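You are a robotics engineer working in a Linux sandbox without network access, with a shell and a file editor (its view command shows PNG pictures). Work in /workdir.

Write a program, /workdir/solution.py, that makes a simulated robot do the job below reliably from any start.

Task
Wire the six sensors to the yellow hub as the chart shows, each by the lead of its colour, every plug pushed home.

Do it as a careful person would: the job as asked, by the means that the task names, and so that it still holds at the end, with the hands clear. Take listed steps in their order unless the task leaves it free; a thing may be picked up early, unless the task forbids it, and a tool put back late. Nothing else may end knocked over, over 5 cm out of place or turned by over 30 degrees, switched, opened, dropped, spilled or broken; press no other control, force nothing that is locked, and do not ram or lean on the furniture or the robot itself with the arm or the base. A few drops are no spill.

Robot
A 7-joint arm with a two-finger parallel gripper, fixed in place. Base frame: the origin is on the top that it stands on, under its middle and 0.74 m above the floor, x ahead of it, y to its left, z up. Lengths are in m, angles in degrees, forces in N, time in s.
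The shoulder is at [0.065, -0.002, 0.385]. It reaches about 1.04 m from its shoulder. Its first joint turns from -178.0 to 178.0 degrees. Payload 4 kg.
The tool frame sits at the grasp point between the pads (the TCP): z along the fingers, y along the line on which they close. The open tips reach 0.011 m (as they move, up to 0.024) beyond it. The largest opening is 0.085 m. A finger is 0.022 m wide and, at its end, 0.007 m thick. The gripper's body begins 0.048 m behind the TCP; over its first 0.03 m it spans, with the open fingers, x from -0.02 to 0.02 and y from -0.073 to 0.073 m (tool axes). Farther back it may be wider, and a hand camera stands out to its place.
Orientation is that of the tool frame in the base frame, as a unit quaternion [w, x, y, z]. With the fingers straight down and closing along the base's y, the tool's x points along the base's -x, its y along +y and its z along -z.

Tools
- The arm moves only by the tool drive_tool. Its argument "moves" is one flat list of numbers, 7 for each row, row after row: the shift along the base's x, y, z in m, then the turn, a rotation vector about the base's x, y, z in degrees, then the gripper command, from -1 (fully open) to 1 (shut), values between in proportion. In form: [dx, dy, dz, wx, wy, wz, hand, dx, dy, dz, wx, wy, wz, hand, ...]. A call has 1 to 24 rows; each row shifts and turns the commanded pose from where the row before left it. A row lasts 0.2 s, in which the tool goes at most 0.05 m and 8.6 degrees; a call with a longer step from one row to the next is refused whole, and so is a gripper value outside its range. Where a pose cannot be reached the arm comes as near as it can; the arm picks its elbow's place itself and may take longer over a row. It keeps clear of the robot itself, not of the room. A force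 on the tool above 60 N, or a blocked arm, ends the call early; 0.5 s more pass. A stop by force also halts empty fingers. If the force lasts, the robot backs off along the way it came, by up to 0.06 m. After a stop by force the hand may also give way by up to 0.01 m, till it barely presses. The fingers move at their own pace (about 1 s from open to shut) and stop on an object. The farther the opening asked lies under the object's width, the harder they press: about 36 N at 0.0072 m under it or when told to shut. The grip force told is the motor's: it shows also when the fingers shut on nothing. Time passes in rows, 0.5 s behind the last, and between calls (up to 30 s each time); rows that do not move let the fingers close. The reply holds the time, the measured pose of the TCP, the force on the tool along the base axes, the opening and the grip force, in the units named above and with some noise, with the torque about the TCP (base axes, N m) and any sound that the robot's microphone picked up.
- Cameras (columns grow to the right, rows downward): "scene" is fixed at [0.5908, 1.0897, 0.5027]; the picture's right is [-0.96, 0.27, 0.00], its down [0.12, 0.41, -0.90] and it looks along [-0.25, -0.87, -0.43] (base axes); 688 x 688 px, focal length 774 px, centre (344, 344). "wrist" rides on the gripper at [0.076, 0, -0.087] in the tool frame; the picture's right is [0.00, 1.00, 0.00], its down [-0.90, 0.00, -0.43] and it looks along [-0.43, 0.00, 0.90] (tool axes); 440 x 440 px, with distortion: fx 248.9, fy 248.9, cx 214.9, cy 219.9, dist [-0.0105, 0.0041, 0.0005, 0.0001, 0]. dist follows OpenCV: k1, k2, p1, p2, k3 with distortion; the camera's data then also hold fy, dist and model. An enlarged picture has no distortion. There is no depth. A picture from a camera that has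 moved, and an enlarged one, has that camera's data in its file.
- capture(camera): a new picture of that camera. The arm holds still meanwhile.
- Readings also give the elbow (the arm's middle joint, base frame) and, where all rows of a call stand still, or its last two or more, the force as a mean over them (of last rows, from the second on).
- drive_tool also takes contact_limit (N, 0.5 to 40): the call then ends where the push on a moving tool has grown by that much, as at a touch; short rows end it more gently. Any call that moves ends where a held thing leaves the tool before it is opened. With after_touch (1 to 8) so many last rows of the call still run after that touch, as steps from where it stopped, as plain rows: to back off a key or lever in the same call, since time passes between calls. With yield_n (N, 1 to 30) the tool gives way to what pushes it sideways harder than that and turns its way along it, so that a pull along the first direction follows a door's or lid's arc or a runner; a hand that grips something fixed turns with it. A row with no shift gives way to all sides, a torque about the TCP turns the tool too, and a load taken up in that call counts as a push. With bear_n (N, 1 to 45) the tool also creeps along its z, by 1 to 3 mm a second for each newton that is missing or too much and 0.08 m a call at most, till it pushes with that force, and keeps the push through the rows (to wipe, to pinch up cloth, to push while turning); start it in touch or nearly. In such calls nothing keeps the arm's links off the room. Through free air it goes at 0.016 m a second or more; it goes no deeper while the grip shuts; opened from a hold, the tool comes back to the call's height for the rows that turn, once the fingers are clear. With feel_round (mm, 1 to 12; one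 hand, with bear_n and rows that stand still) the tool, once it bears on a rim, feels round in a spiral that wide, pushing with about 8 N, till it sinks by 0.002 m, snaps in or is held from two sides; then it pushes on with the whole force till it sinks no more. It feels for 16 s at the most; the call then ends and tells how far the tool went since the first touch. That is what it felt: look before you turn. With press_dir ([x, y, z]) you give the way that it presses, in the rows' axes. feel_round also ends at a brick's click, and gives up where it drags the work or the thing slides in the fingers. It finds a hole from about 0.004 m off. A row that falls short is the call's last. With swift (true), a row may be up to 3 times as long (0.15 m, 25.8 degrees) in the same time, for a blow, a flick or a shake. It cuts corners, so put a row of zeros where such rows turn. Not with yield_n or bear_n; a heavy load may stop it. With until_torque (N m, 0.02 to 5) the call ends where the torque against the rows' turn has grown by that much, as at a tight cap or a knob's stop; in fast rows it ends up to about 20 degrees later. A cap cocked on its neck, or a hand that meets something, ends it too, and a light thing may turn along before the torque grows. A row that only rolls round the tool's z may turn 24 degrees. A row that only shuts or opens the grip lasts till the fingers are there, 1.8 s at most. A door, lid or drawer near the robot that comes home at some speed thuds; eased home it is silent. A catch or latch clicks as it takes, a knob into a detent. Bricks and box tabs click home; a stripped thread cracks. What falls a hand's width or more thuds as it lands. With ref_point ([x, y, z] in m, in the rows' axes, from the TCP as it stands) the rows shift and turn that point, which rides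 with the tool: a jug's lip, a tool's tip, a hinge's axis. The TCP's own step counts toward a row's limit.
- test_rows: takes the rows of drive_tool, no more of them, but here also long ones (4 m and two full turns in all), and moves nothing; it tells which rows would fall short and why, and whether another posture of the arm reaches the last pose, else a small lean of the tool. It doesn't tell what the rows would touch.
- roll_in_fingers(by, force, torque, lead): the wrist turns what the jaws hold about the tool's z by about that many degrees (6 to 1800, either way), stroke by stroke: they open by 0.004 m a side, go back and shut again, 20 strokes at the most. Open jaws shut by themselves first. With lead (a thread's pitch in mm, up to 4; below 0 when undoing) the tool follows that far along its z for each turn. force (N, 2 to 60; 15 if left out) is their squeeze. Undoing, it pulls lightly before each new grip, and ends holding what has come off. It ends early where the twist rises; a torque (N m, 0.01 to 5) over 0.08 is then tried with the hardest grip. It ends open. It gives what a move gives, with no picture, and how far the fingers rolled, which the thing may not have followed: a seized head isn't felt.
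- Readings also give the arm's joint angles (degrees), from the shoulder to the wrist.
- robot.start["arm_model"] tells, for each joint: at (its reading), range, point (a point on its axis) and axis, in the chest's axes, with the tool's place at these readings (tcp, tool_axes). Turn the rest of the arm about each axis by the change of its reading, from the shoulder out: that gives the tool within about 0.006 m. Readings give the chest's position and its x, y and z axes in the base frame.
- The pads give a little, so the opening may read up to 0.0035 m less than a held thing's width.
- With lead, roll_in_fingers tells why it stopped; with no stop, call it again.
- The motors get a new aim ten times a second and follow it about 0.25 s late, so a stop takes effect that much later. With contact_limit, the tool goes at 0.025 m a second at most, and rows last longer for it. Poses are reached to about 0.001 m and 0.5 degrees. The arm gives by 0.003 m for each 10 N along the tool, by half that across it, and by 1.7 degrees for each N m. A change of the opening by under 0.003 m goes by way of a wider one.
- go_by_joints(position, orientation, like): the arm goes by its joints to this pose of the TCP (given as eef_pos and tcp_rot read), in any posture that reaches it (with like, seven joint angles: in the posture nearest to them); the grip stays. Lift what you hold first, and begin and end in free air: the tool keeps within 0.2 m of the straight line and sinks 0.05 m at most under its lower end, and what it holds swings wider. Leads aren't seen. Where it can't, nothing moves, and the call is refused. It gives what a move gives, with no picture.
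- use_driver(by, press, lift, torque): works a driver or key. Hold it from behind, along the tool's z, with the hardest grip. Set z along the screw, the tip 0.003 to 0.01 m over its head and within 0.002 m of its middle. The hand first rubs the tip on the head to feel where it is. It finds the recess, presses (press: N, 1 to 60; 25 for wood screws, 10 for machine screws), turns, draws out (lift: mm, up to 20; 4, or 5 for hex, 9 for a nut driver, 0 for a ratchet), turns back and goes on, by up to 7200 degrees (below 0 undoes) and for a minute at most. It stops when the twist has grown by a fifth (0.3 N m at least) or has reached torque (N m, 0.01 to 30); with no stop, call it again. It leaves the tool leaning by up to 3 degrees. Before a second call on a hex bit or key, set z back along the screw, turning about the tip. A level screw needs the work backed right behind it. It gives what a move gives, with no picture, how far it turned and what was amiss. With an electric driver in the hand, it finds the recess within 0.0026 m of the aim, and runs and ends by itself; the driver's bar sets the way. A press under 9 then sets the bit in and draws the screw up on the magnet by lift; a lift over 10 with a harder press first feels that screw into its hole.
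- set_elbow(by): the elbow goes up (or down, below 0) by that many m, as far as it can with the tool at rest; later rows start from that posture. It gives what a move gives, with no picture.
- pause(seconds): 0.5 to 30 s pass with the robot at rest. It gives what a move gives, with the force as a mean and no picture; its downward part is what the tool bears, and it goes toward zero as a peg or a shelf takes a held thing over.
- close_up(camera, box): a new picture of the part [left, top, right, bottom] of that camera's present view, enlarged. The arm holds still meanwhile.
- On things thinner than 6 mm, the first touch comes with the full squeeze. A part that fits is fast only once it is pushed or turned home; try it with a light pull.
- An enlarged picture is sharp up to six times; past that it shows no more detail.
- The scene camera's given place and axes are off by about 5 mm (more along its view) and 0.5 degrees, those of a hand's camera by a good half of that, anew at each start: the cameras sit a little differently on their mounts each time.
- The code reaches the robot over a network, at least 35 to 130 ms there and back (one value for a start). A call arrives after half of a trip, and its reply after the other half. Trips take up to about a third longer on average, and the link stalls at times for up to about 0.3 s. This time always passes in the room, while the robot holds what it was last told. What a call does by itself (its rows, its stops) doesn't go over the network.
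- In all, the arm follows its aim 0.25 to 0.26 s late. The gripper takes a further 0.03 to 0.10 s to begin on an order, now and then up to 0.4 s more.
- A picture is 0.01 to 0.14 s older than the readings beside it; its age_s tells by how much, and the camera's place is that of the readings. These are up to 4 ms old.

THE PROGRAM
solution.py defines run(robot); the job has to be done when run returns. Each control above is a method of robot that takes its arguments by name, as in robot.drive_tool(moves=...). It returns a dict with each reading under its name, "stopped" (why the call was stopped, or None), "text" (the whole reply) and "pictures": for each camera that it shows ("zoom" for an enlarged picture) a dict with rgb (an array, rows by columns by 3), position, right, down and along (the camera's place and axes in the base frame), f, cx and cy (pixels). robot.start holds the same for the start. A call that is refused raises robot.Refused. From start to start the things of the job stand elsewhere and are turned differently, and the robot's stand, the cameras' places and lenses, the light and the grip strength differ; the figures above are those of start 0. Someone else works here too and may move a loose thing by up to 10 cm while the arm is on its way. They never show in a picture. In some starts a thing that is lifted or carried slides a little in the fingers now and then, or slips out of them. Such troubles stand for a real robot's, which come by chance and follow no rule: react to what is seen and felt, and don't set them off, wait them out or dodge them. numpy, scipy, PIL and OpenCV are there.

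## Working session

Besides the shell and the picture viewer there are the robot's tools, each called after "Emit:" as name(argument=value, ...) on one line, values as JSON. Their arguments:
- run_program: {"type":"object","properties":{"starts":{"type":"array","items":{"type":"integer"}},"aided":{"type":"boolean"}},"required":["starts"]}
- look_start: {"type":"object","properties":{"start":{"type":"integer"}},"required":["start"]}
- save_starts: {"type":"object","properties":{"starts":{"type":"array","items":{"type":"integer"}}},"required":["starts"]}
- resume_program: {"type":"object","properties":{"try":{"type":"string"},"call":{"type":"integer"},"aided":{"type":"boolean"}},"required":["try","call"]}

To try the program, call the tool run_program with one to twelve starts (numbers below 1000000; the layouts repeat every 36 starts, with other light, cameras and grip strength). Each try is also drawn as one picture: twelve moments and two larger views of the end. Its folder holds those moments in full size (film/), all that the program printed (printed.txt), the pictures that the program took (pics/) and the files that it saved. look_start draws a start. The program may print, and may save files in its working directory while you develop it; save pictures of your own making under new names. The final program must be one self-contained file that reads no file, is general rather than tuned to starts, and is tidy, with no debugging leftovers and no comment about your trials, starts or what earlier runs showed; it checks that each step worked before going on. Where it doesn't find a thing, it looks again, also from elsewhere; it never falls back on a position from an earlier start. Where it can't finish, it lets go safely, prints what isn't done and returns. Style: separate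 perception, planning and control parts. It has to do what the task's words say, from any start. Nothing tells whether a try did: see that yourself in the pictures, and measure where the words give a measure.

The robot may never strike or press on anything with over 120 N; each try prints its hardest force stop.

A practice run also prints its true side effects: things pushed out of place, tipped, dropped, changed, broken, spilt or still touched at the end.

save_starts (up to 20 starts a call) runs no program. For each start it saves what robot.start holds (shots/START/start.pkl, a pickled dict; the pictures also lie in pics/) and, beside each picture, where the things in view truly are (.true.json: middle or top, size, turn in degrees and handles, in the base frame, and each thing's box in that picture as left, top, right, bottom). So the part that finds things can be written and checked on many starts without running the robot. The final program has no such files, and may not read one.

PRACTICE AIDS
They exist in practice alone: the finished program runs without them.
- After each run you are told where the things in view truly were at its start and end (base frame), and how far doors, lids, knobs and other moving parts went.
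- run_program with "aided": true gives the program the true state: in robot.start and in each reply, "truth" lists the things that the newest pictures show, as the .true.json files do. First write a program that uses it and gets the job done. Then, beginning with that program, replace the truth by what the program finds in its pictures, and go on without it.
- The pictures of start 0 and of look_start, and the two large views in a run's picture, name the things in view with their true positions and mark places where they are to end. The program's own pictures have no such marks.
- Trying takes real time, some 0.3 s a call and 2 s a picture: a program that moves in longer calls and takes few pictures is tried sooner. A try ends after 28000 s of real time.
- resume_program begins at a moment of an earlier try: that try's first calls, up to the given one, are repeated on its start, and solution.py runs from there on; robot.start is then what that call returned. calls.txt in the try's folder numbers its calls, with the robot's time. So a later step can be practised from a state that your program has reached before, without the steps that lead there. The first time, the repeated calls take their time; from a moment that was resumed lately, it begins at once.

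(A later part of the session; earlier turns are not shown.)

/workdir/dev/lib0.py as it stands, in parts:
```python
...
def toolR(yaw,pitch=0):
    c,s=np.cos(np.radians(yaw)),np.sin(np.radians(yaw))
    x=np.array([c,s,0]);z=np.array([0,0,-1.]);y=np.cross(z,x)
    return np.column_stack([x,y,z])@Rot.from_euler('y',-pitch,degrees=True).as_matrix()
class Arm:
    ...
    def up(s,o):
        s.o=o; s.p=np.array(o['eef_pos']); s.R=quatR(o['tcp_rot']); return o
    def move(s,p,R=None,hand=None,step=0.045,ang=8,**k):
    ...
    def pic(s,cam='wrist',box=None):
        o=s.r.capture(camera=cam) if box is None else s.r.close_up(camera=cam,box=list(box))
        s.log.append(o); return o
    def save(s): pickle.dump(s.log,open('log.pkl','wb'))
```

View /workdir/v/a.jpg

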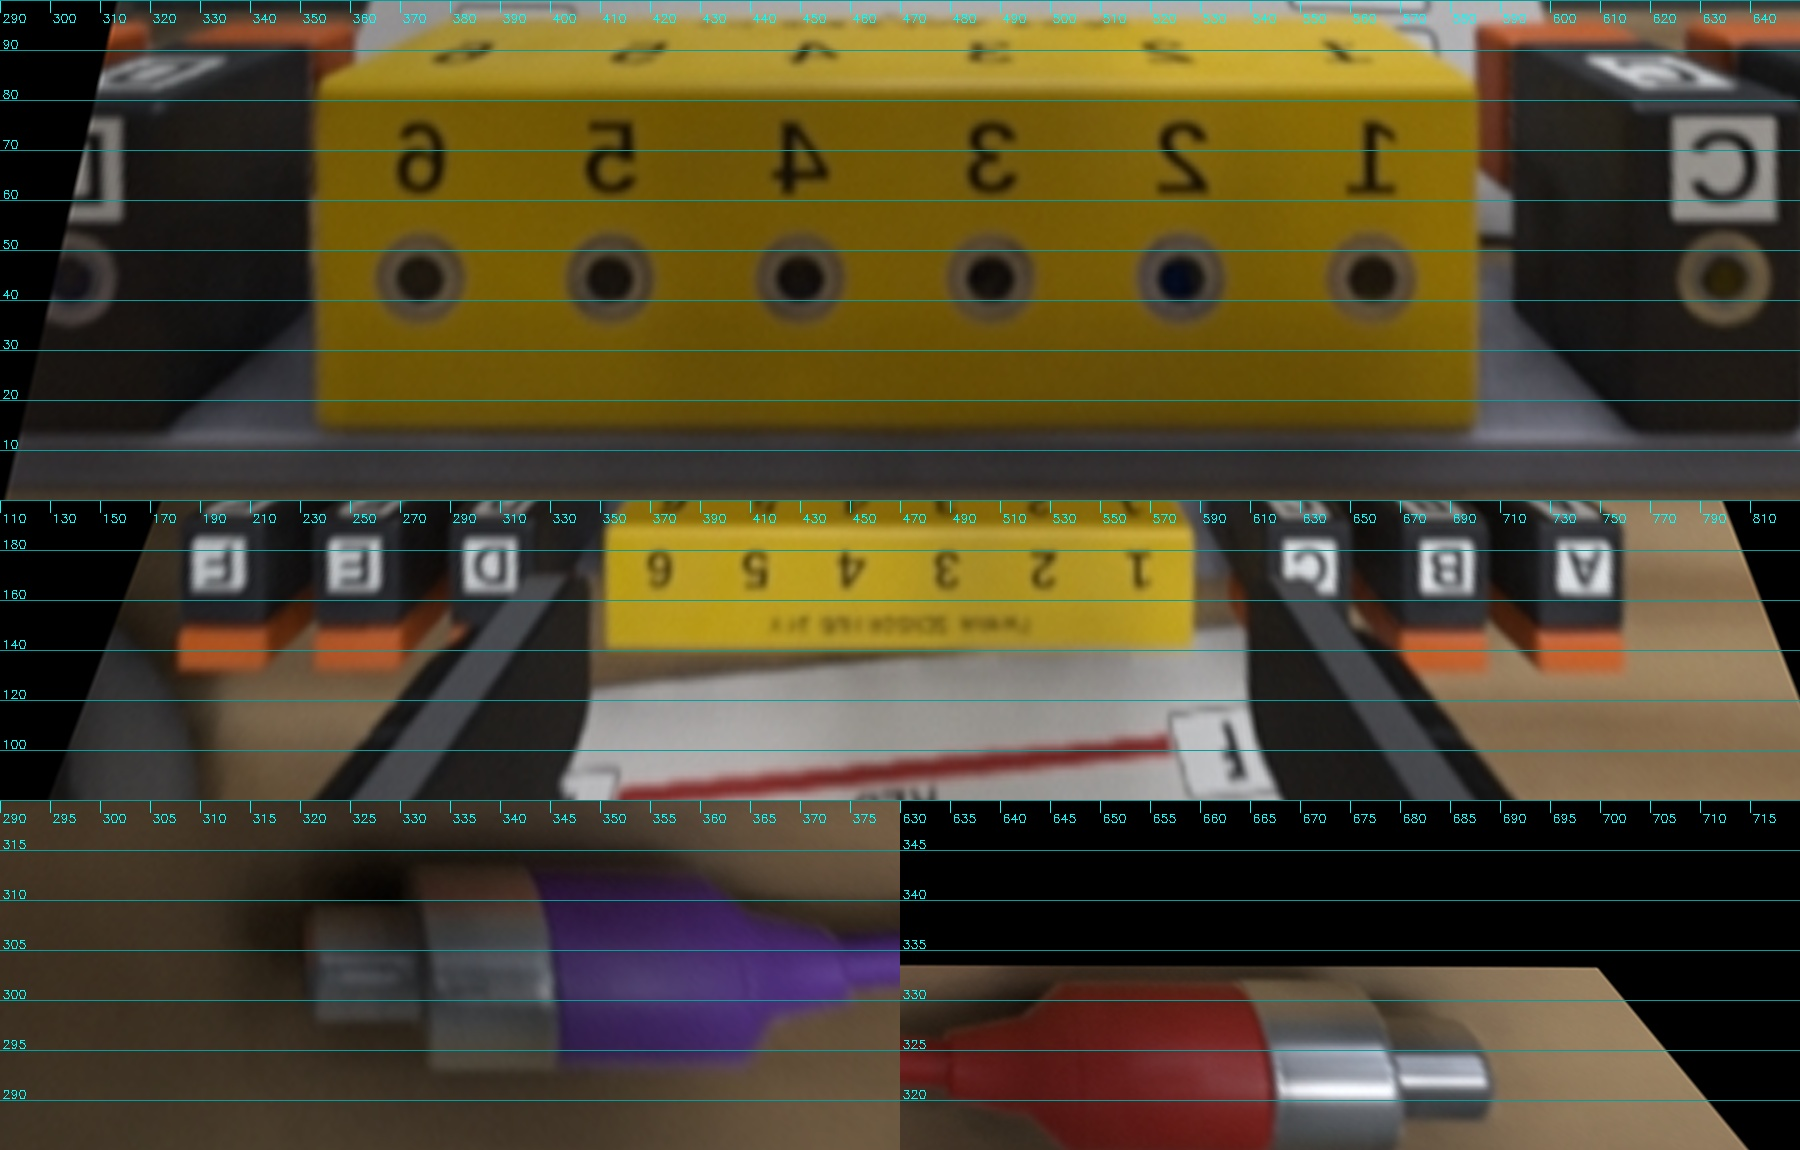

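```bash
cd /workdir
cat dev/lib0.py > solution.py; cat >> solution.py <<'E'
def show(o): print('   ',{k:v for k,v in o.items() if k not in('text','pictures','chest position','chest axes','elbow','joint angles','truth','tcp_rot') and not k.startswith('joints')})
def run(robot):
    a=Arm(robot)
    g=np.array([0.284+0.007,0.372,0.0075])
    R=toolR(2)
    a.move(g+[0,0,0.1],R,hand=0.3)
    for i in range(3): show(a.up(robot.pause(seconds=0.5)))
    a.pic()
    a.move(g+[0,0,0.03],R)
    show(a.up(robot.pause(seconds=0.5)))
    a.pic()
    o=a.move(g+[0,0,-0.01],R,contact_limit=4); print(o['text'])
    o=a.move(a.p+[0,0,0.004],R); show(o)
    a.pic()
    o=a.move(a.p,R,hand=1); show(o)
    a.pic()
    o=a.move(a.p+[0,0,0.06],R); show(o)
    a.pic(); a.pic('wrist',[160,200,270,310]); a.pic('scene')
    s=np.array([0.565,0.189,0.044])
    R=toolR(90)
    o=a.move(s+[0,0.06,0.03],R); show(o); a.pic('scene')
    o=a.move(s+[0,0.045,0.0],R); show(o)
    o=a.move(s+[0,0.045,0.0],R); show(o)
    a.pic(); a.pic('wrist',[160,220,270,330]); a.pic('scene')
    a.pic('scene',[100,320,220,440])
    a.save()
E
```

```text
(no output)
```

Emit:
run_program(starts=[3])

```text
start 3: the program ran to its end; ended at 20 s after 25 calls; force stops 0; side effects: sw green is still touched; picture: runs/004_start3/film.png
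truly, at the start (base frame, m): yellow lead middle [0.506, 0.247, 0.003]; yellow plug middle [0.71, 0.256, 0.008], turned 88.0 degrees; yellow plug middle [0.301, 0.242, 0.008], turned 88.0 degrees; green lead middle [0.488, 0.392, 0.003]; green plug middle [0.691, 0.414, 0.008], turned 93.0 degrees; green plug middle [0.284, 0.372, 0.008], turned 92.0 degrees; purple lead middle [0.552, 0.3, 0.003]; purple plug middle [0.757, 0.3, 0.008], turned 86.0 degrees; purple plug middle [0.348, 0.304, 0.008], turned 86.0 degrees; orange lead middle [0.334, 0.427, 0.003]; orange plug middle [0.539, 0.42, 0.008], turned 84.0 degrees; orange plug middle [0.13, 0.436, 0.008], turned 84.0 degrees; blue lead middle [0.333, 0.26, 0.003]; blue plug middle [0.538, 0.258, 0.008], turned 85.0 degrees; blue plug middle [0.129, 0.264, 0.008], turned 85.0 degrees; red lead middle [0.458, 0.324, 0.003]
truly, at the end (base frame, m): yellow lead middle [0.506, 0.247, 0.003]; yellow plug middle [0.71, 0.256, 0.008], turned 88.0 degrees; yellow plug middle [0.301, 0.242, 0.008], turned 88.0 degrees; green lead middle [0.629, 0.391, 0.007]; green plug middle [0.794, 0.428, 0.008], turned 52.0 degrees; green plug middle [0.565, 0.226, 0.023], turned 63.0 degrees; purple lead middle [0.552, 0.3, 0.003]; purple plug middle [0.757, 0.3, 0.008], turned 86.0 degrees; purple plug middle [0.348, 0.304, 0.008], turned 86.0 degrees; orange lead middle [0.334, 0.427, 0.003]; orange plug middle [0.539, 0.42, 0.008], turned 83.0 degrees; orange plug middle [0.13, 0.436, 0.008], turned 84.0 degrees; blue lead middle [0.333, 0.26, 0.003]; blue plug middle [0.538, 0.258, 0.008], turned 85.0 degrees; blue plug middle [0.129, 0.264, 0.008], turned 85.0 degrees; red lead middle [0.458, 0.324, 0.003]
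 tool changed by as much as was asked; the commanded pose now lies on the row's line, as far along as the tool got
move err [ 0.9  0.2 26.2] [ 0.   -0.23 -0.06] 12.0 [-0.7, -0.8, 0.7] [64.3, 54.2, 9.6, 108.0, -24.1, 19.9, -33.7] []
t: 12.0
eef_pos: [0.2919, 0.3722, 0.0237]
tcp_rot: [0.0, 1.0, 0.018, -0.002]
force: [-0.7, -0.8, 0.7]
torque: [-0.02, 0.04, 0.01]
width: 0.0302
gripper_force: 0.0
joint angles: [64.3, 54.2, 9.6, 108.0, -24.1, 19.9, -33.7]
elbow: [0.2132, 0.306, 0.6292]
joints allow a turn about the tool's z of: [180.0, -290.0]
chest position: [0.0001, -0.0, 0.3848]
chest axes: [[1.0, 0.0, 0.0], [0.0, 1.0, 0.0], [0.0, 0.0, 1.0]]
stopped in row 1: the force on the tool changed by as much as was asked; the commanded pose now lies on the row's line, as far along as the tool got
move err [ 0.4 -0.8  0.9] [ 0.34  0.01 -0.06] 12.8 [-0.5, 1.2, -0.7] [65.0, 53.6, 10.4, 108.0, -23.9, 20.7, -34.2] []
    {'stopped': None, 't': 12.8, 'eef_pos': [0.2923, 0.3714, 0.0286], 'force': [-0.5, 1.2, -0.7], 'torque': [-0.08, -0.1, -0.01], 'width': 0.0302, 'gripper_force': 0.1}
move err [ 0.5 -0.7  0. ] [-0.11 -0.23 -0.06] 13.6 [-0.1, 0.3, 0.9] [64.2, 53.5, 9.8, 108.4, -24.0, 20.1, -33.6] []
    {'stopped': None, 't': 13.6, 'eef_pos': [0.2928, 0.3707, 0.0286], 'force': [-0.1, 0.3, 0.9], 'torque': [0.01, -0.01, 0.01], 'width': 0.0151, 'gripper_force': 30.9}
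move err [-1.1 -0.5 -0.1] [-0.24  0.34  0.05] 14.6 [-0.9, -0.4, -0.9] [67.3, 45.6, 13.8, 109.6, -21.8, 27.0, -36.0] []
    {'stopped': None, 't': 14.6, 'eef_pos': [0.2917, 0.3702, 0.0885], 'force': [-0.9, -0.4, -0.9], 'torque': [0.01, -0.01, -0.02], 'width': 0.0151, 'gripper_force': 31.5}
move err [-0.3  0.2 -0.3] [0.08 0.4  0.08] 18.1 [0.7, -1.0, 0.2] [19.8, 57.4, -11.8, 81.2, 15.1, 42.6, 52.5] []
    {'stopped': None, 't': 18.1, 'eef_pos': [0.5647, 0.2492, 0.0737], 'force': [0.7, -1.0, 0.2], 'torque': [0.02, -0.08, -0.01], 'width': 0.0155, 'gripper_force': 31.5}
move err [ 0.5  0.1 -0.7] [-0.08 -0.4   0.08] 19.0 [0.3, 0.4, -0.8] [18.1, 60.4, -11.8, 81.5, 15.7, 40.0, 53.8] []
    {'stopped': None, 't': 19.0, 'eef_pos': [0.5655, 0.2341, 0.0433], 'force': [0.3, 0.4, -0.8], 'torque': [0.0, 0.01, 0.03], 'width': 0.0155, 'gripper_force': 32.3}
move err [ 0.2 -0.4  0.2] [0.16 0.32 0.16] 19.8 [-0.6, 0.1, 0.4] [18.6, 60.0, -11.2, 82.3, 16.0, 39.1, 53.2] []
    {'stopped': None, 't': 19.8, 'eef_pos': [0.5652, 0.2336, 0.0442], 'force': [-0.6, 0.1, 0.4], 'torque': [-0.01, 0.03, -0.01], 'width': 0.0155, 'gripper_force': 32.2}
```

```bash
cd /workdir; head -14 runs/004_start3/printed.txt | cut -c1-260; cat > dev/mont.py <<'E'
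import sys,glob,cv2,numpy as np
# mont.py out size cols files...
out,size,cols=sys.argv[1],int(sys.argv[2]),int(sys.argv[3]); fs=sys.argv[4:]
ims=[]
for f in fs:
    im=cv2.imread(f); im=cv2.resize(im,(size,size),interpolation=cv2.INTER_AREA if im.shape[0]>size else cv2.INTER_CUBIC)
    cv2.putText(im,f.split('/')[-1][:-4],(3,14),0,0.5,(0,255,255),1); ims.append(im)
while len(ims)%cols: ims.append(np.zeros_like(ims[0]))
cv2.imwrite(out,np.vstack([np.hstack(ims[i:i+cols]) for i in range(0,len(ims),cols)]))
E
python3 dev/mont.py v/a.jpg 440 4 $(ls runs/004_start3/pics/*.png | tail -n +3)
```

```text
move err [-0.5  0.7  0.1] [-0.    0.23  0.05] 5.2 [0.5, -0.5, 0.4] [68.8, 43.4, 15.6, 108.9, -21.0, 30.3, -37.1] []
    {'stopped': None, 't': 6.2, 'eef_pos': [0.2905, 0.3727, 0.108], 'force': [0.7, -1.1, 0.0], 'mean force': [0.1, 0.16, -0.02], 'torque': [0.01, -0.04, 0.0], 'width': 0.0302, 'gripper_force': 0.1}
    {'stopped': None, 't': 7.3, 'eef_pos': [0.2904, 0.3727, 0.1079], 'force': [-0.8, -0.1, 0.5], 'mean force': [-0.11, -0.3, 0.12], 'torque': [-0.03, 0.04, 0.02], 'width': 0.0302, 'gripper_force': 0.0}
    {'stopped': None, 't': 8.4, 'eef_pos': [0.2904, 0.3727, 0.1079], 'force': [0.6, -0.4, 0.2], 'mean force': [0.13, -0.01, -0.28], 'torque': [-0.01, -0.02, 0.04], 'width': 0.0302, 'gripper_force': 0.0}
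move err [ 3.8  1.3 -1.8] [ 0.   -0.23 -0.06] 9.4 [0.0, 0.5, 0.4] [64.7, 52.7, 10.6, 107.7, -23.7, 21.9, -34.0] []
    {'stopped': None, 't': 10.5, 'eef_pos': [0.2944, 0.3732, 0.0362], 'force': [-0.7, -0.1, 0.8], 'mean force': [0.03, 0.0, -0.02], 'torque': [0.0, -0.01, 0.0], 'width': 0.0302, 'gripper_force': 0.2}
STOP stopped in row 1: the force on the tool changed by as much as was asked; the commanded pose now lies on the row's line, as far along as the tool got
move err [ 0.9  0.2 26.2] [ 0.   -0.23 -0.06] 12.0 [-0.7, -0.8, 0.7] [64.3, 54.2, 9.6, 108.0, -24.1, 19.9, -33.7] []
t: 12.0
eef_pos: [0.2919, 0.3722, 0.0237]
tcp_rot: [0.0, 1.0, 0.018, -0.002]
force: [-0.7, -0.8, 0.7]
torque: [-0.02, 0.04, 0.01]
width: 0.0302
```

View /workdir/v/a.jpg

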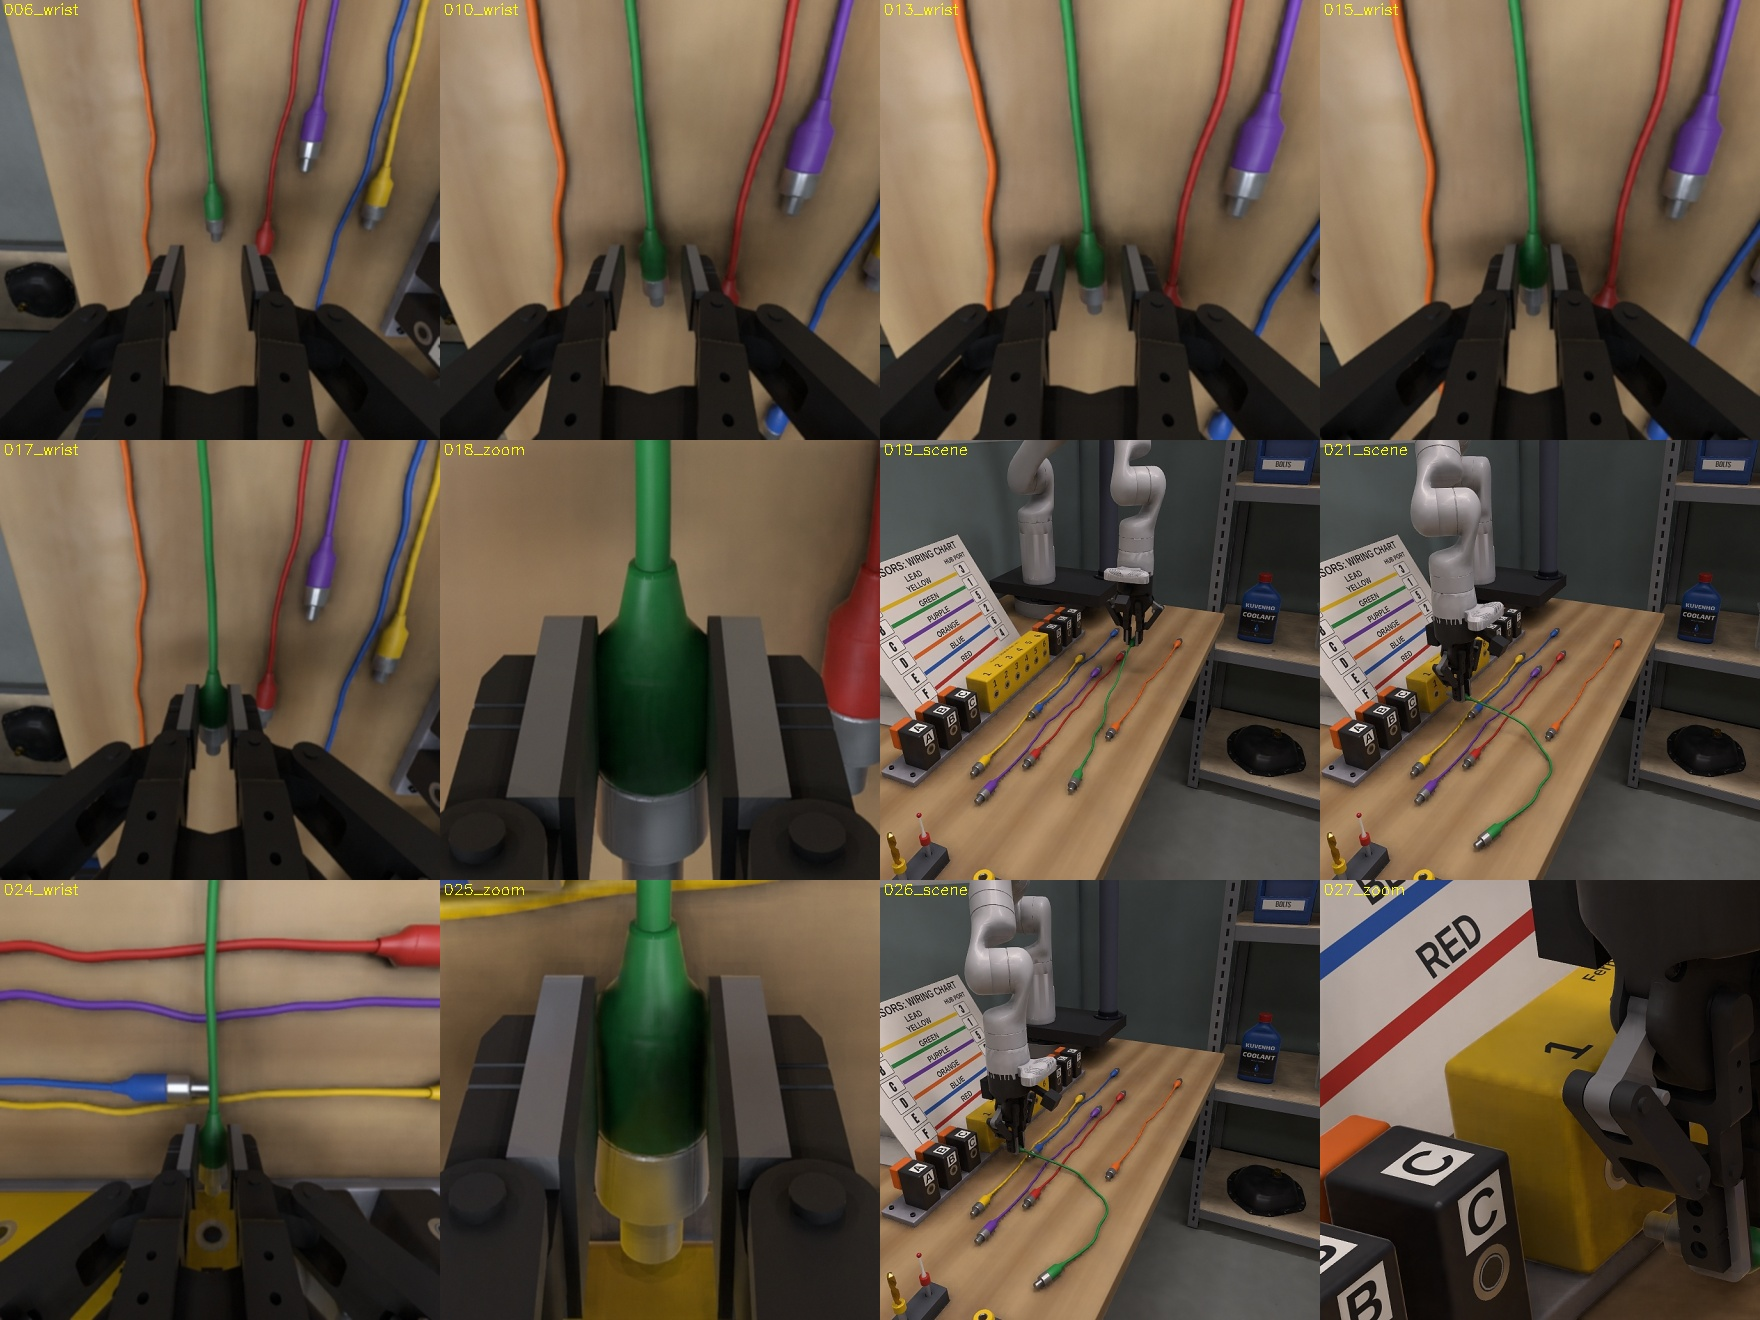

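```bash
cd /workdir; cat > dev/lib0.py <<'E'
import numpy as np, pickle, time
from scipy.spatial.transform import Rotation as Rot
def quatR(q): return Rot.from_quat([q[1],q[2],q[3],q[0]]).as_matrix()
def toolR(yaw,pitch=0):
    c,s=np.cos(np.radians(yaw)),np.sin(np.radians(yaw))
    x=np.array([c,s,0]);z=np.array([0,0,-1.]);y=np.cross(z,x)
    return np.column_stack([x,y,z])@Rot.from_euler('y',-pitch,degrees=True).as_matrix()
class Arm:
    def __init__(s,robot):
        s.r=robot; s.hand=-1; s.log=[]; s.up(robot.start); s.cp=s.p.copy(); s.cR=s.R.copy()
    def up(s,o):
        s.o=o; s.p=np.array(o['eef_pos']); s.R=quatR(o['tcp_rot']); return o
    def rep(s,tag=''):
        o=s.o
        print(tag,'t',o['t'],'p',s.p,'err',((s.p-s.cp)*1000).round(1),np.round(Rot.from_matrix(s.R@s.cR.T).as_rotvec(degrees=True),2),'F',o.get('mean force',o['force']),'w',o['width'],o['gripper_force'],{k:v for k,v in o.items() if k not in('text','pictures','chest position','chest axes','elbow','joint angles','truth','tcp_rot','t','eef_pos','force','mean force','width','gripper_force','torque') and not k.startswith('joints') and v})
    def move(s,p,R=None,hand=None,step=0.045,ang=8,still=0,**k):
        if hand is not None: s.hand=hand
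        R=s.cR if R is None else R
        d=np.array(p)-s.cp; w=Rot.from_matrix(R@s.cR.T).as_rotvec(degrees=True)
        n=int(max(1,np.ceil(np.linalg.norm(d)/step),np.ceil(np.linalg.norm(w)/ang)))
        rows=[list(map(float,d/n))+list(map(float,w/n))+[s.hand]]*n+[[0]*6+[s.hand]]*still
        p0=s.cp.copy(); s.cp=np.array(p,float); s.cR=R
        while rows:
            o=s.up(s.r.drive_tool(moves=sum(rows[:24],[]),**k)); rows=rows[24:]
            if o['stopped']:
                u=d/max(np.linalg.norm(d),1e-9); s.cp=p0+u*((s.p-p0)@u); break
        s.rep('move')
        return o
    def pause(s,t=0.5): s.up(s.r.pause(seconds=t)); s.rep('pause')
    def pic(s,cam='wrist',box=None):
        o=s.r.capture(camera=cam) if box is None else s.r.close_up(camera=cam,box=list(box))
        s.log.append(o); return o
    def save(s): pickle.dump(s.log,open('log.pkl','wb'))
E
cat dev/lib0.py > solution.py; cat >> solution.py <<'E'
def run(robot):
    a=Arm(robot)
    g=np.array([0.284+0.007,0.372,0.0])
    R=toolR(2)
    a.move(g+[0,0,0.1],R,hand=0.3)
    a.move(g+[0,0,0.04],R)
    a.move(g+[0,0,0.04],R)
    a.move(g+[0,0,0.0255],R,step=0.005)
    a.move(a.cp,R,hand=1)
    a.move(a.cp+[0,0,0.06],R)
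    s=np.array([0.565,0.189,0.044+0.018])
    R=toolR(90)
    a.move(s+[0,0.06,0.03],R)
    a.move(s+[0,0.045,0.0],R)
    a.pause()
    for d in ([0.0005,0,0],[0.0005,0,0],[0.001,0,0],[-0.0005,0,0],[-0.0005,0,0],[-0.001,0,0],[0,0,0.0005],[0,0,0.0005],[0,0,-0.001],[0,0,0]):
        a.move(a.cp+d)
    a.pic('wrist',[160,230,270,340]); a.pic('scene',[100,320,220,440])
    a.move(s+[0,0.037,0.0],R,step=0.004)
    a.pic('wrist',[160,230,270,340]); a.pic('scene',[100,320,220,440])
    for i in range(14):
        o=a.move(a.cp+[0,-0.0015,0],still=2)
        if o['mean force'][1]>25: break
    print(o['text'])
    a.pic('wrist',[160,230,270,340]); a.pic('scene',[100,320,220,440])
    for i in range(8):
        o=a.move(a.cp+[0,0.001,0],still=2)
        if o['mean force'][1]<-6: break
    a.pic('wrist',[160,230,270,340]); a.pic('scene',[100,320,220,440])
    a.save()
E
```

```text
(no output)
```

Emit:
run_program(starts=[3])

```text
start 3: the program ran to its end; ended at 50 s after 50 calls; force stops 0; side effects: sw green is still touched; picture: runs/005_start3/film.png
truly, at the start (base frame, m): yellow lead middle [0.506, 0.247, 0.003]; yellow plug middle [0.71, 0.256, 0.008], turned 88.0 degrees; yellow plug middle [0.301, 0.242, 0.008], turned 88.0 degrees; green lead middle [0.488, 0.392, 0.003]; green plug middle [0.691, 0.414, 0.008], turned 93.0 degrees; green plug middle [0.284, 0.372, 0.008], turned 92.0 degrees; purple lead middle [0.552, 0.3, 0.003]; purple plug middle [0.757, 0.3, 0.008], turned 86.0 degrees; purple plug middle [0.348, 0.304, 0.008], turned 86.0 degrees; orange lead middle [0.334, 0.427, 0.003]; orange plug middle [0.539, 0.42, 0.008], turned 84.0 degrees; orange plug middle [0.13, 0.436, 0.008], turned 84.0 degrees; blue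 lead middle [0.333, 0.26, 0.003]; blue plug middle [0.538, 0.258, 0.008], turned 85.0 degrees; blue plug middle [0.129, 0.264, 0.008], turned 85.0 degrees; red lead middle [0.458, 0.324, 0.003]
truly, at the end (base frame, m): yellow lead middle [0.506, 0.247, 0.003]; yellow plug middle [0.71, 0.256, 0.008], turned 88.0 degrees; yellow plug middle [0.301, 0.242, 0.008], turned 88.0 degrees; green lead middle [0.627, 0.375, 0.014]; green plug middle [0.788, 0.425, 0.008], turned -106.0 degrees; green plug middle [0.565, 0.206, 0.045], turned 17.0 degrees; purple lead middle [0.552, 0.3, 0.003]; purple plug middle [0.757, 0.3, 0.008], turned 86.0 degrees; purple plug middle [0.348, 0.304, 0.008], turned 86.0 degrees; orange lead middle [0.334, 0.427, 0.003]; orange plug middle [0.539, 0.42, 0.008], turned 83.0 degrees; orange plug middle [0.13, 0.436, 0.008], turned 84.0 degrees; blue lead middle [0.333, 0.26, 0.003]; blue plug middle [0.538, 0.258, 0.008], turned 85.0 degrees; blue plug middle [0.129, 0.264, 0.008], turned 85.0 degrees; red lead middle [0.458, 0.324, 0.003]
[ 0.16 -0.    0.16] F [-1.38, 4.07, 1.94] w 0.0153 31.9 {}
move t 31.3 p [0.5649 0.2197 0.0622] err [-0.1  2.7  0.2] [ 0.32 -0.    0.16] F [-1.42, 5.64, 1.54] w 0.0153 31.8 {}
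move t 32.5 p [0.5649 0.2193 0.0622] err [-0.1  3.8  0.2] [ 0.41 -0.08  0.32] F [-0.64, 6.62, 1.33] w 0.0153 32.1 {}
move t 33.6 p [0.5648 0.2192 0.0622] err [-0.2  5.2  0.2] [ 0.49 -0.16  0.32] F [-0.56, 7.19, 1.28] w 0.0153 31.6 {}
move t 34.8 p [0.5649 0.2187 0.0622] err [-0.1  6.2  0.2] [ 0.65 -0.    0.32] F [-1.66, 8.35, 1.66] w 0.0153 32.1 {}
move t 36.0 p [0.5648 0.2182 0.0623] err [-0.2  7.2  0.3] [ 0.65 -0.    0.32] F [-1.61, 9.84, -0.51] w 0.0153 31.9 {}
move t 37.2 p [0.5647 0.218  0.0623] err [-0.3  8.5  0.3] [ 0.73 -0.08  0.49] F [-0.73, 10.8, -0.01] w 0.0153 31.3 {}
move t 38.4 p [0.5647 0.2144 0.0621] err [-0.3  6.4  0.1] [ 0.57 -0.08  0.4 ] F [-0.47, 9.22, 0.39] w 0.0153 31.9 {'heard': 'snap'}
move t 39.5 p [0.5647 0.2134 0.0623] err [-0.3  6.9  0.3] [ 0.73 -0.08  0.4 ] F [-0.68, 9.25, 0.27] w 0.0153 31.5 {}
move t 40.7 p [0.5646 0.2134 0.0623] err [-0.4  8.4  0.3] [ 0.73 -0.08  0.4 ] F [-1.01, 10.47, 0.07] w 0.0153 31.8 {}
t: 40.7
eef_pos: [0.5646, 0.2134, 0.0623]
tcp_rot: [-0.004, 0.705, 0.71, 0.005]
force: [-0.8, 10.8, 0.8]
mean force: [-1.01, 10.47, 0.07]
torque: [0.12, 0.03, -0.08]
width: 0.0153
gripper_force: 31.8
joint angles: [16.5, 57.2, -10.4, 84.8, 13.0, 38.8, 58.1]
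elbow: [0.4012, 0.0951, 0.6146]
joints allow a turn about the tool's z of: [290.0, -150.0]
chest position: [0.0001, -0.0, 0.3848]
chest axes: [[1.0, 0.0, 0.0], [0.0, 1.0, 0.0], [0.0, 0.0, 1.0]]
move t 42.0 p [0.5647 0.2134 0.0622] err [-0.3  7.4  0.2] [ 0.65 -0.    0.4 ] F [-1.7, 9.27, 0.61] w 0.0153 31.6 {}
move t 43.2 p [0.5647 0.2134 0.0622] err [-0.3  6.4  0.2] [ 0.65 -0.    0.4 ] F [-1.75, 8.91, 0.77] w 0.0153 31.5 {}
move t 44.4 p [0.5648 0.2135 0.0622] err [-0.2  5.5  0.2] [0.49 0.16 0.32] F [-2.84, 7.15, 1.38] w 0.0153 31.7 {}
move t 45.6 p [0.5648 0.2135 0.0621] err [-0.2  4.5  0.1] [0.41 0.08 0.16] F [-2.28, 6.32, 1.55] w 0.0153 31.8 {}
move t 46.7 p [0.5648 0.2135 0.0621] err [-0.2  3.5  0.1] [0.41 0.08 0.16] F [-1.24, 5.33, 0.09] w 0.0153 31.3 {}
move t 47.9 p [0.5648 0.2135 0.0621] err [-0.2  2.5  0.1] [0.41 0.08 0.16] F [-1.36, 5.39, -0.22] w 0.0153 32.1 {}
move t 49.1 p [0.5649 0.2135 0.0621] err [-0.1  1.5  0.1] [0.32 0.16 0.16] F [-1.87, 3.62, 0.69] w 0.0153 31.7 {}
move t 50.3 p [0.5649 0.2135 0.062 ] err [-0.1  0.5  0. ] [0.24 0.08 0.16] F [-1.73, 2.96, 0.32] w 0.0153 31.7 {}
```

```bash
cd /workdir; head -26 runs/005_start3/printed.txt | cut -c1-160; python3 dev/mont.py v/a.jpg 440 4 $(ls runs/005_start3/pics/*.png | tail -n +3)
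```

```text
move t 5.3 p [0.2911 0.3723 0.0984] err [ 0.1  0.3 -1.6] [-0.    0.23 -0.05] F [0.3, -0.5, 0.4] w 0.0302 0.1 {}
move t 6.2 p [0.2929 0.3737 0.0375] err [ 1.9  1.7 -2.5] [-0.12  0.23 -0.05] F [0.3, 0.5, 0.2] w 0.0302 0.1 {}
move t 7.0 p [0.293  0.3734 0.0379] err [ 2.   1.4 -2.1] [-0.    0.11 -0.05] F [-0.12, -0.37, 0.15] w 0.0302 0.0 {}
move t 8.2 p [0.2926 0.3717 0.0247] err [ 1.6 -0.3 -0.8] [-0.    0.11 -0.05] F [-0.4, -0.6, 1.0] w 0.0302 0.0 {}
move t 9.4 p [0.2926 0.3716 0.0247] err [ 1.6 -0.4 -0.8] [-0.    0.11 -0.05] F [0.01, 0.12, 0.24] w 0.0153 32.2 {}
move t 10.3 p [0.2915 0.3711 0.0853] err [ 0.5 -0.9 -0.2] [-0.    0.23 -0.05] F [-0.3, 0.0, -0.9] w 0.0153 31.8 {}
move t 13.3 p [0.5656 0.2483 0.0889] err [ 0.6 -0.7 -3.1] [ 0.08  0.08 -0.32] F [-0.2, 1.4, 0.2] w 0.0153 31.3 {}
move t 14.1 p [0.566 0.233 0.059] err [ 1. -1. -3.] [ 0.16 -0.    0.16] F [-0.7, -0.1, 0.7] w 0.0153 32.2 {}
pause t 15.1 p [0.5657 0.2332 0.0586] err [ 0.7 -0.8 -3.4] [0.   0.   0.16] F [0.21, 0.17, -0.31] w 0.0153 31.5 {}
move t 15.9 p [0.5656 0.2334 0.0597] err [ 0.1 -0.6 -2.3] [0.   0.   0.16] F [0.7, 0.0, 0.1] w 0.0153 32.0 {}
move t 16.7 p [0.5678 0.2328 0.0605] err [ 1.8 -1.2 -1.5] [0.   0.   0.16] F [-0.3, -1.0, -0.1] w 0.0153 31.9 {}
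move t 17.6 p [0.5689 0.2331 0.0606] err [ 1.9 -0.9 -1.4] [0.   0.   0.16] F [-0.5, 0.2, -0.6] w 0.0153 31.6 {}
move t 18.3 p [0.567  0.2338 0.0602] err [ 0.5 -0.2 -1.8] [0.   0.   0.16] F [0.4, 0.1, 0.1] w 0.0153 31.9 {}
move t 19.1 p [0.5674 0.2339 0.0604] err [ 1.4 -0.1 -1.6] [0.   0.   0.16] F [0.9, 0.3, -0.5] w 0.0153 31.9 {}
move t 19.9 p [0.5654 0.2328 0.0614] err [ 0.4 -1.2 -0.6] [0.   0.16 0.16] F [0.6, 0.7, 0.1] w 0.0153 31.6 {}
move t 20.7 p [0.5656 0.233  0.0615] err [ 0.6 -1.  -1. ] [0.   0.   0.16] F [-0.2, -0.5, -0.1] w 0.0153 31.7 {}
move t 21.4 p [0.5656 0.233  0.0615] err [ 0.6 -1.  -1.5] [0.   0.   0.16] F [0.5, 0.2, -0.2] w 0.0153 31.5 {}
move t 22.2 p [0.5658 0.233  0.0605] err [ 0.8 -1.  -1.5] [0.   0.16 0.16] F [0.4, 0.5, -0.4] w 0.0153 31.9 {}
move t 23.0 p [0.5659 0.2331 0.0606] err [ 0.9 -0.9 -1.4] [0.   0.   0.16] F [0.07, -0.14, -0.13] w 0.0153 31.6 {}
move t 24.1 p [0.5648 0.225  0.0609] err [-0.2 -1.  -1.1] [0.   0.16 0.16] F [0.0, -0.6, 0.5] w 0.0153 31.6 {}
move t 25.4 p [0.5651 0.2242 0.0618] err [ 0.1 -0.3 -0.2] [-0.08  0.08  0.16] F [-1.44, 0.26, 1.09] w 0.0153 31.7 {}
move t 26.6 p [0.5652 0.224  0.0618] err [ 0.2  1.  -0.2] [0.   0.16 0.16] F [-2.15, 2.52, 2.58] w 0.0153 31.5 {}
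move t 27.8 p [0.5649 0.2222 0.0617] err [-0.1  0.7 -0.3] [0.   0.16 0.16] F [-2.17, 3.01, 2.3] w 0.0153 31.7 {}
move t 29.0 p [0.5649 0.2218 0.0618] err [-0.1  1.8 -0.2] [0.08 0.08 0.16] F [-2.96, 3.02, 2.5] w 0.0153 32.1 {}
move t 30.1 p [0.565  0.2214 0.0617] err [ 0.   2.9 -0.3] [ 0.16 -0.    0.16] F [-1.38, 4.07, 1.94] w 0.0153 31.9 {}
move t 31.3 p [0.5649 0.2197 0.0622] err [-0.1  2.7  0.2] [ 0.32 -0.    0.16] F [-1.42, 5.64, 1.54] w 0.0153 31.8 {}
```

View /workdir/v/a.jpg

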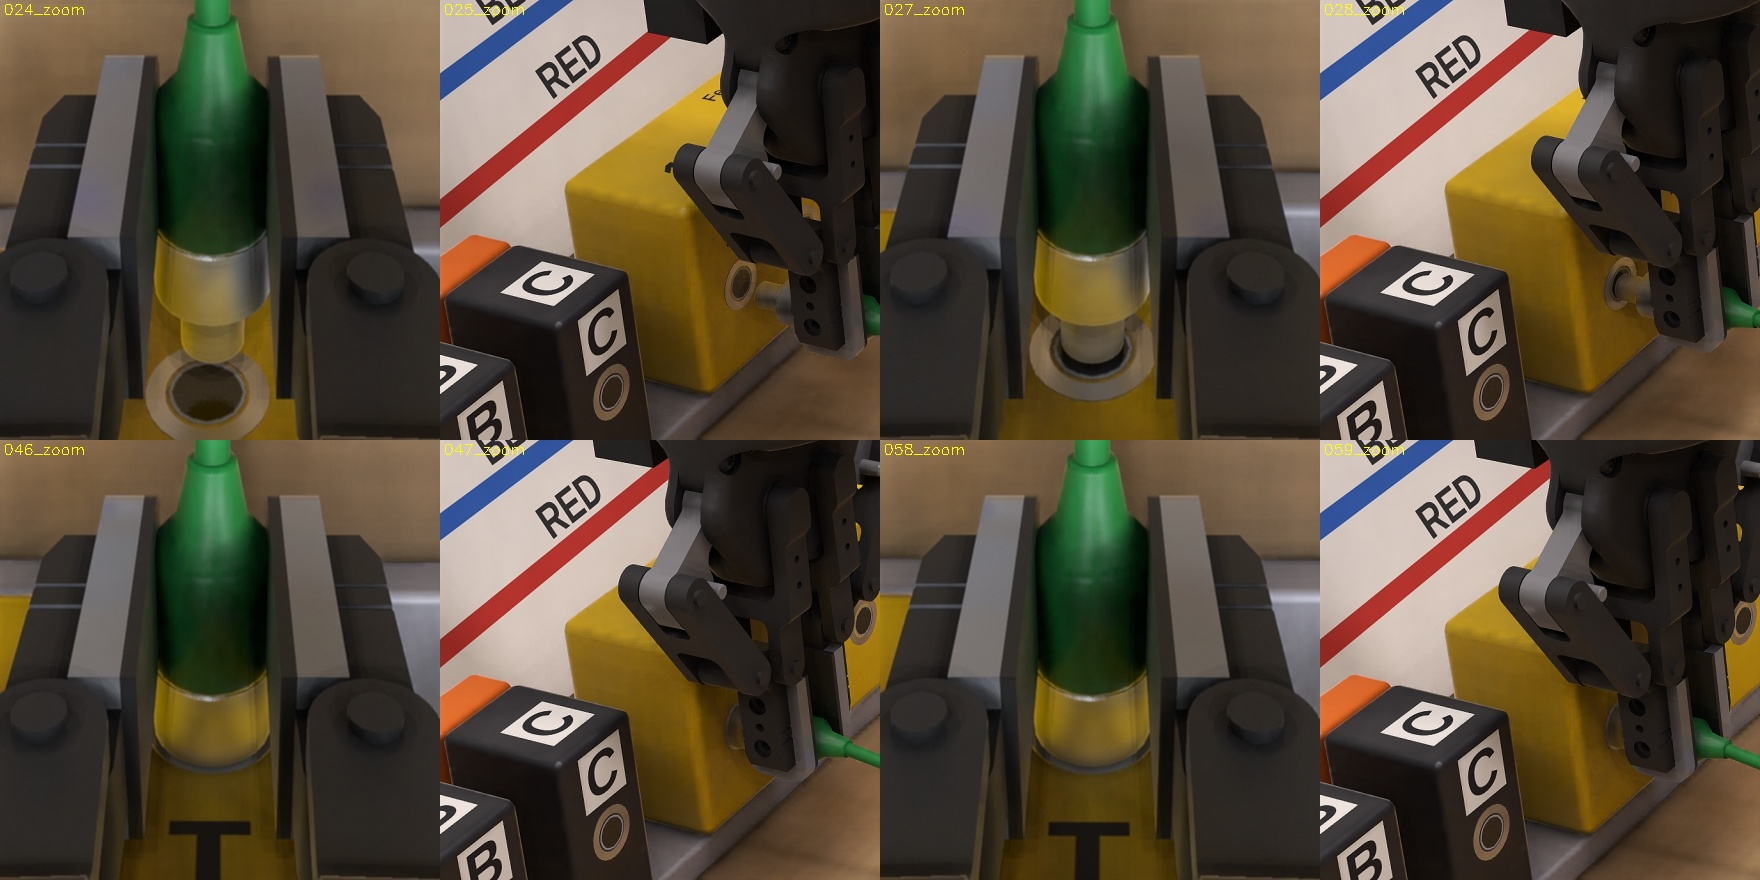

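```bash
cd /workdir
cat dev/lib0.py > solution.py; cat >> solution.py <<'E'
def servo(a,p,tol=0.0005,n=5):
    for i in range(n):
        e=np.array(p)-a.p
        if np.linalg.norm(e[[0,2]])<tol: break
        a.move(a.cp+0.7*e)
def run(robot):
    a=Arm(robot)
    g=np.array([0.284+0.007,0.372,0.0])
    R=toolR(2)
    a.move(g+[0,0,0.1],R,hand=0.3)
    a.move(g+[0,0,0.04],R)
    a.move(g+[0,0,0.0255],R,step=0.005)
    a.move(a.cp,R,hand=1)
    a.move(a.cp+[0,0,0.06],R)
    s=np.array([0.5648,0.2134,0.0622])
    R=toolR(90)
    a.move(s+[0,0.04,0.03],R)
    for dx,dz in [(1.5,0),(-1.5,0),(0,1.5),(0,-1.5),(2.5,0),(-2.5,0),(0,2.5),(0,-2.5),(3.5,0),(0,3.5)]:
        print('== offset',dx,dz)
        p=s+[dx/1000,0.016,dz/1000]
        a.move(p,R,step=0.004)
        servo(a,p)
        print('start',((a.p-s)*1000).round(1))
        a.move(a.cp+[0,-0.014,0],step=0.002,still=2)
        print('RESULT',((a.p-s)*1000).round(1),a.o['mean force'])
        a.move(a.cp+[0,0.02,0],step=0.004)
    p=s+[0,0.016,0]
    a.move(p,R,step=0.004)
    servo(a,p)
    a.move(a.cp+[0,-0.036,0],step=0.003,still=2)
    a.pic('wrist',[160,230,270,340])
    a.move(s,step=0.005,still=2)
    for i in range(14):
        a.move(a.cp+[0,0.004,0],still=2)
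    a.pic('wrist',[160,230,270,340])
    a.save()
E
```

```text
(no output)
```

Emit:
run_program(starts=[3])

```text
start 3: the program ran to its end; ended at 108 s after 76 calls; force stops 0; side effects: sw green is still touched; picture: runs/006_start3/film.png
truly, at the start (base frame, m): yellow lead middle [0.506, 0.247, 0.003]; yellow plug middle [0.71, 0.256, 0.008], turned 88.0 degrees; yellow plug middle [0.301, 0.242, 0.008], turned 88.0 degrees; green lead middle [0.488, 0.392, 0.003]; green plug middle [0.691, 0.414, 0.008], turned 93.0 degrees; green plug middle [0.284, 0.372, 0.008], turned 92.0 degrees; purple lead middle [0.552, 0.3, 0.003]; purple plug middle [0.757, 0.3, 0.008], turned 86.0 degrees; purple plug middle [0.348, 0.304, 0.008], turned 86.0 degrees; orange lead middle [0.334, 0.427, 0.003]; orange plug middle [0.539, 0.42, 0.008], turned 84.0 degrees; orange plug middle [0.13, 0.436, 0.008], turned 84.0 degrees; blue lead middle [0.333, 0.26, 0.003]; blue plug middle [0.538, 0.258, 0.008], turned 85.0 degrees; blue plug middle [0.129, 0.264, 0.008], turned 85.0 degrees; red lead middle [0.458, 0.324, 0.003]
truly, at the end (base frame, m): yellow lead middle [0.506, 0.247, 0.003]; yellow plug middle [0.71, 0.256, 0.008], turned 88.0 degrees; yellow plug middle [0.301, 0.242, 0.008], turned 88.0 degrees; green lead middle [0.627, 0.412, 0.014]; green plug middle [0.792, 0.429, 0.008], turned -113.0 degrees; green plug middle [0.566, 0.256, 0.044], turned -89.0 degrees; purple lead middle [0.552, 0.3, 0.003]; purple plug middle [0.757, 0.3, 0.008], turned 86.0 degrees; purple plug middle [0.348, 0.304, 0.008], turned 86.0 degrees; orange lead middle [0.334, 0.427, 0.003]; orange plug middle [0.539, 0.42, 0.008], turned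 84.0 degrees; orange plug middle [0.13, 0.436, 0.008], turned 84.0 degrees; blue lead middle [0.333, 0.26, 0.003]; blue plug middle [0.538, 0.258, 0.008], turned 85.0 degrees; blue plug middle [0.129, 0.264, 0.008], turned 85.0 degrees; red lead middle [0.458, 0.324, 0.003]
7] [-0.24 -0.08  0.  ] F [1.0, 0.6, -0.3] w 0.0151 31.5 {}
start [ 0.  15.1  3.8]
move t 82.2 p [0.5639 0.2251 0.0677] err [-0.3  6.3 -0. ] [ 0.89 -0.24  0.49] F [1.18, 13.99, -2.61] w 0.0151 31.8 {}
RESULT [-0.9 11.7  5.5] [1.18, 13.99, -2.61]
move t 83.8 p [0.5642 0.2338 0.067 ] err [ 0.  -5.  -0.7] [-0.16 -0.16  0.  ] F [-0.4, 0.2, -1.2] w 0.0151 32.0 {}
move t 85.0 p [0.5654 0.2246 0.0613] err [ 0.6 -4.8 -0.9] [-0.16  0.    0.  ] F [-0.5, -0.2, -0.9] w 0.0151 31.6 {}
move t 85.8 p [0.5652 0.228  0.0622] err [ 0.8 -4.8 -0.6] [-0.16 -0.16  0.  ] F [0.3, -1.0, -0.8] w 0.0151 31.8 {}
move t 89.3 p [0.5643 0.2139 0.0631] err [-0.1 17.1  0.3] [ 1.86 -0.57  0.97] F [2.68, 28.93, -5.33] w 0.0151 31.7 {'heard': 'snap'}
move t 91.2 p [0.5648 0.2144 0.0623] err [0.  1.  0.1] [ 0.24 -0.08  0.16] F [-2.31, 7.37, 1.98] w 0.0151 32.1 {}
move t 92.4 p [0.5649 0.2144 0.0621] err [ 0.1 -3.  -0.1] [0. 0. 0.] F [-1.32, 2.9, 1.0] w 0.0151 31.5 {}
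move t 93.5 p [0.565  0.2146 0.0619] err [ 0.2 -6.8 -0.3] [-0.49  0.16 -0.16] F [-2.99, -0.82, 2.83] w 0.0151 32.1 {}
move t 94.7 p [0.5652 0.2145 0.0616] err [  0.4 -10.9  -0.6] [-0.89  0.24 -0.4 ] F [-3.13, -5.76, 3.88] w 0.0151 31.5 {}
move t 95.9 p [0.5655 0.2154 0.0614] err [  0.7 -14.   -0.8] [-1.22  0.24 -0.49] F [-3.44, -8.92, 4.68] w 0.0151 31.3 {}
move t 97.1 p [0.5656 0.2273 0.0601] err [ 0.8 -6.1 -2.1] [-0.24 -0.08  0.  ] F [-0.87, -1.34, 0.81] w 0.0151 32.3 {'heard': 'pop'}
move t 98.2 p [0.5655 0.2318 0.0605] err [ 0.7 -5.6 -1.7] [-0.24 -0.08  0.  ] F [-0.15, 0.53, -0.22] w 0.0151 31.7 {}
move t 99.4 p [0.5661 0.2366 0.0614] err [ 1.3 -4.8 -0.8] [-0.24 -0.08  0.  ] F [-0.01, 0.2, -0.44] w 0.0151 31.4 {}
move t 100.6 p [0.5654 0.2413 0.061 ] err [ 0.6 -4.1 -1.2] [-0.24 -0.08  0.  ] F [-0.01, 0.26, 0.1] w 0.0151 31.6 {}
move t 101.8 p [0.5662 0.2437 0.0609] err [ 1.4 -5.7 -1.3] [-0.24 -0.08  0.  ] F [-0.16, 0.18, -0.42] w 0.0151 32.0 {}
move t 103.0 p [0.5665 0.2485 0.0609] err [ 1.7 -4.9 -1.3] [-0.24 -0.08  0.  ] F [0.24, 0.13, -0.33] w 0.0151 31.5 {}
move t 104.1 p [0.5655 0.2527 0.0607] err [ 0.7 -4.7 -1.5] [-0.24 -0.08  0.  ] F [-0.1, 0.34, -0.11] w 0.0151 31.8 {}
move t 105.3 p [0.5652 0.2571 0.0595] err [ 0.4 -4.3 -2.7] [-0.24 -0.08  0.  ] F [-0.21, -0.14, -0.55] w 0.0151 31.8 {}
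move t 106.5 p [0.5658 0.26   0.06  ] err [ 1.  -5.4 -2.2] [-0.24 -0.08  0.  ] F [0.06, -0.09, -0.39] w 0.0151 31.9 {}
move t 107.7 p [0.5658 0.2646 0.0609] err [ 1.  -4.8 -1.3] [-0.24 -0.08  0.  ] F [0.27, -0.17, 0.07] w 0.0151 31.6 {}
```

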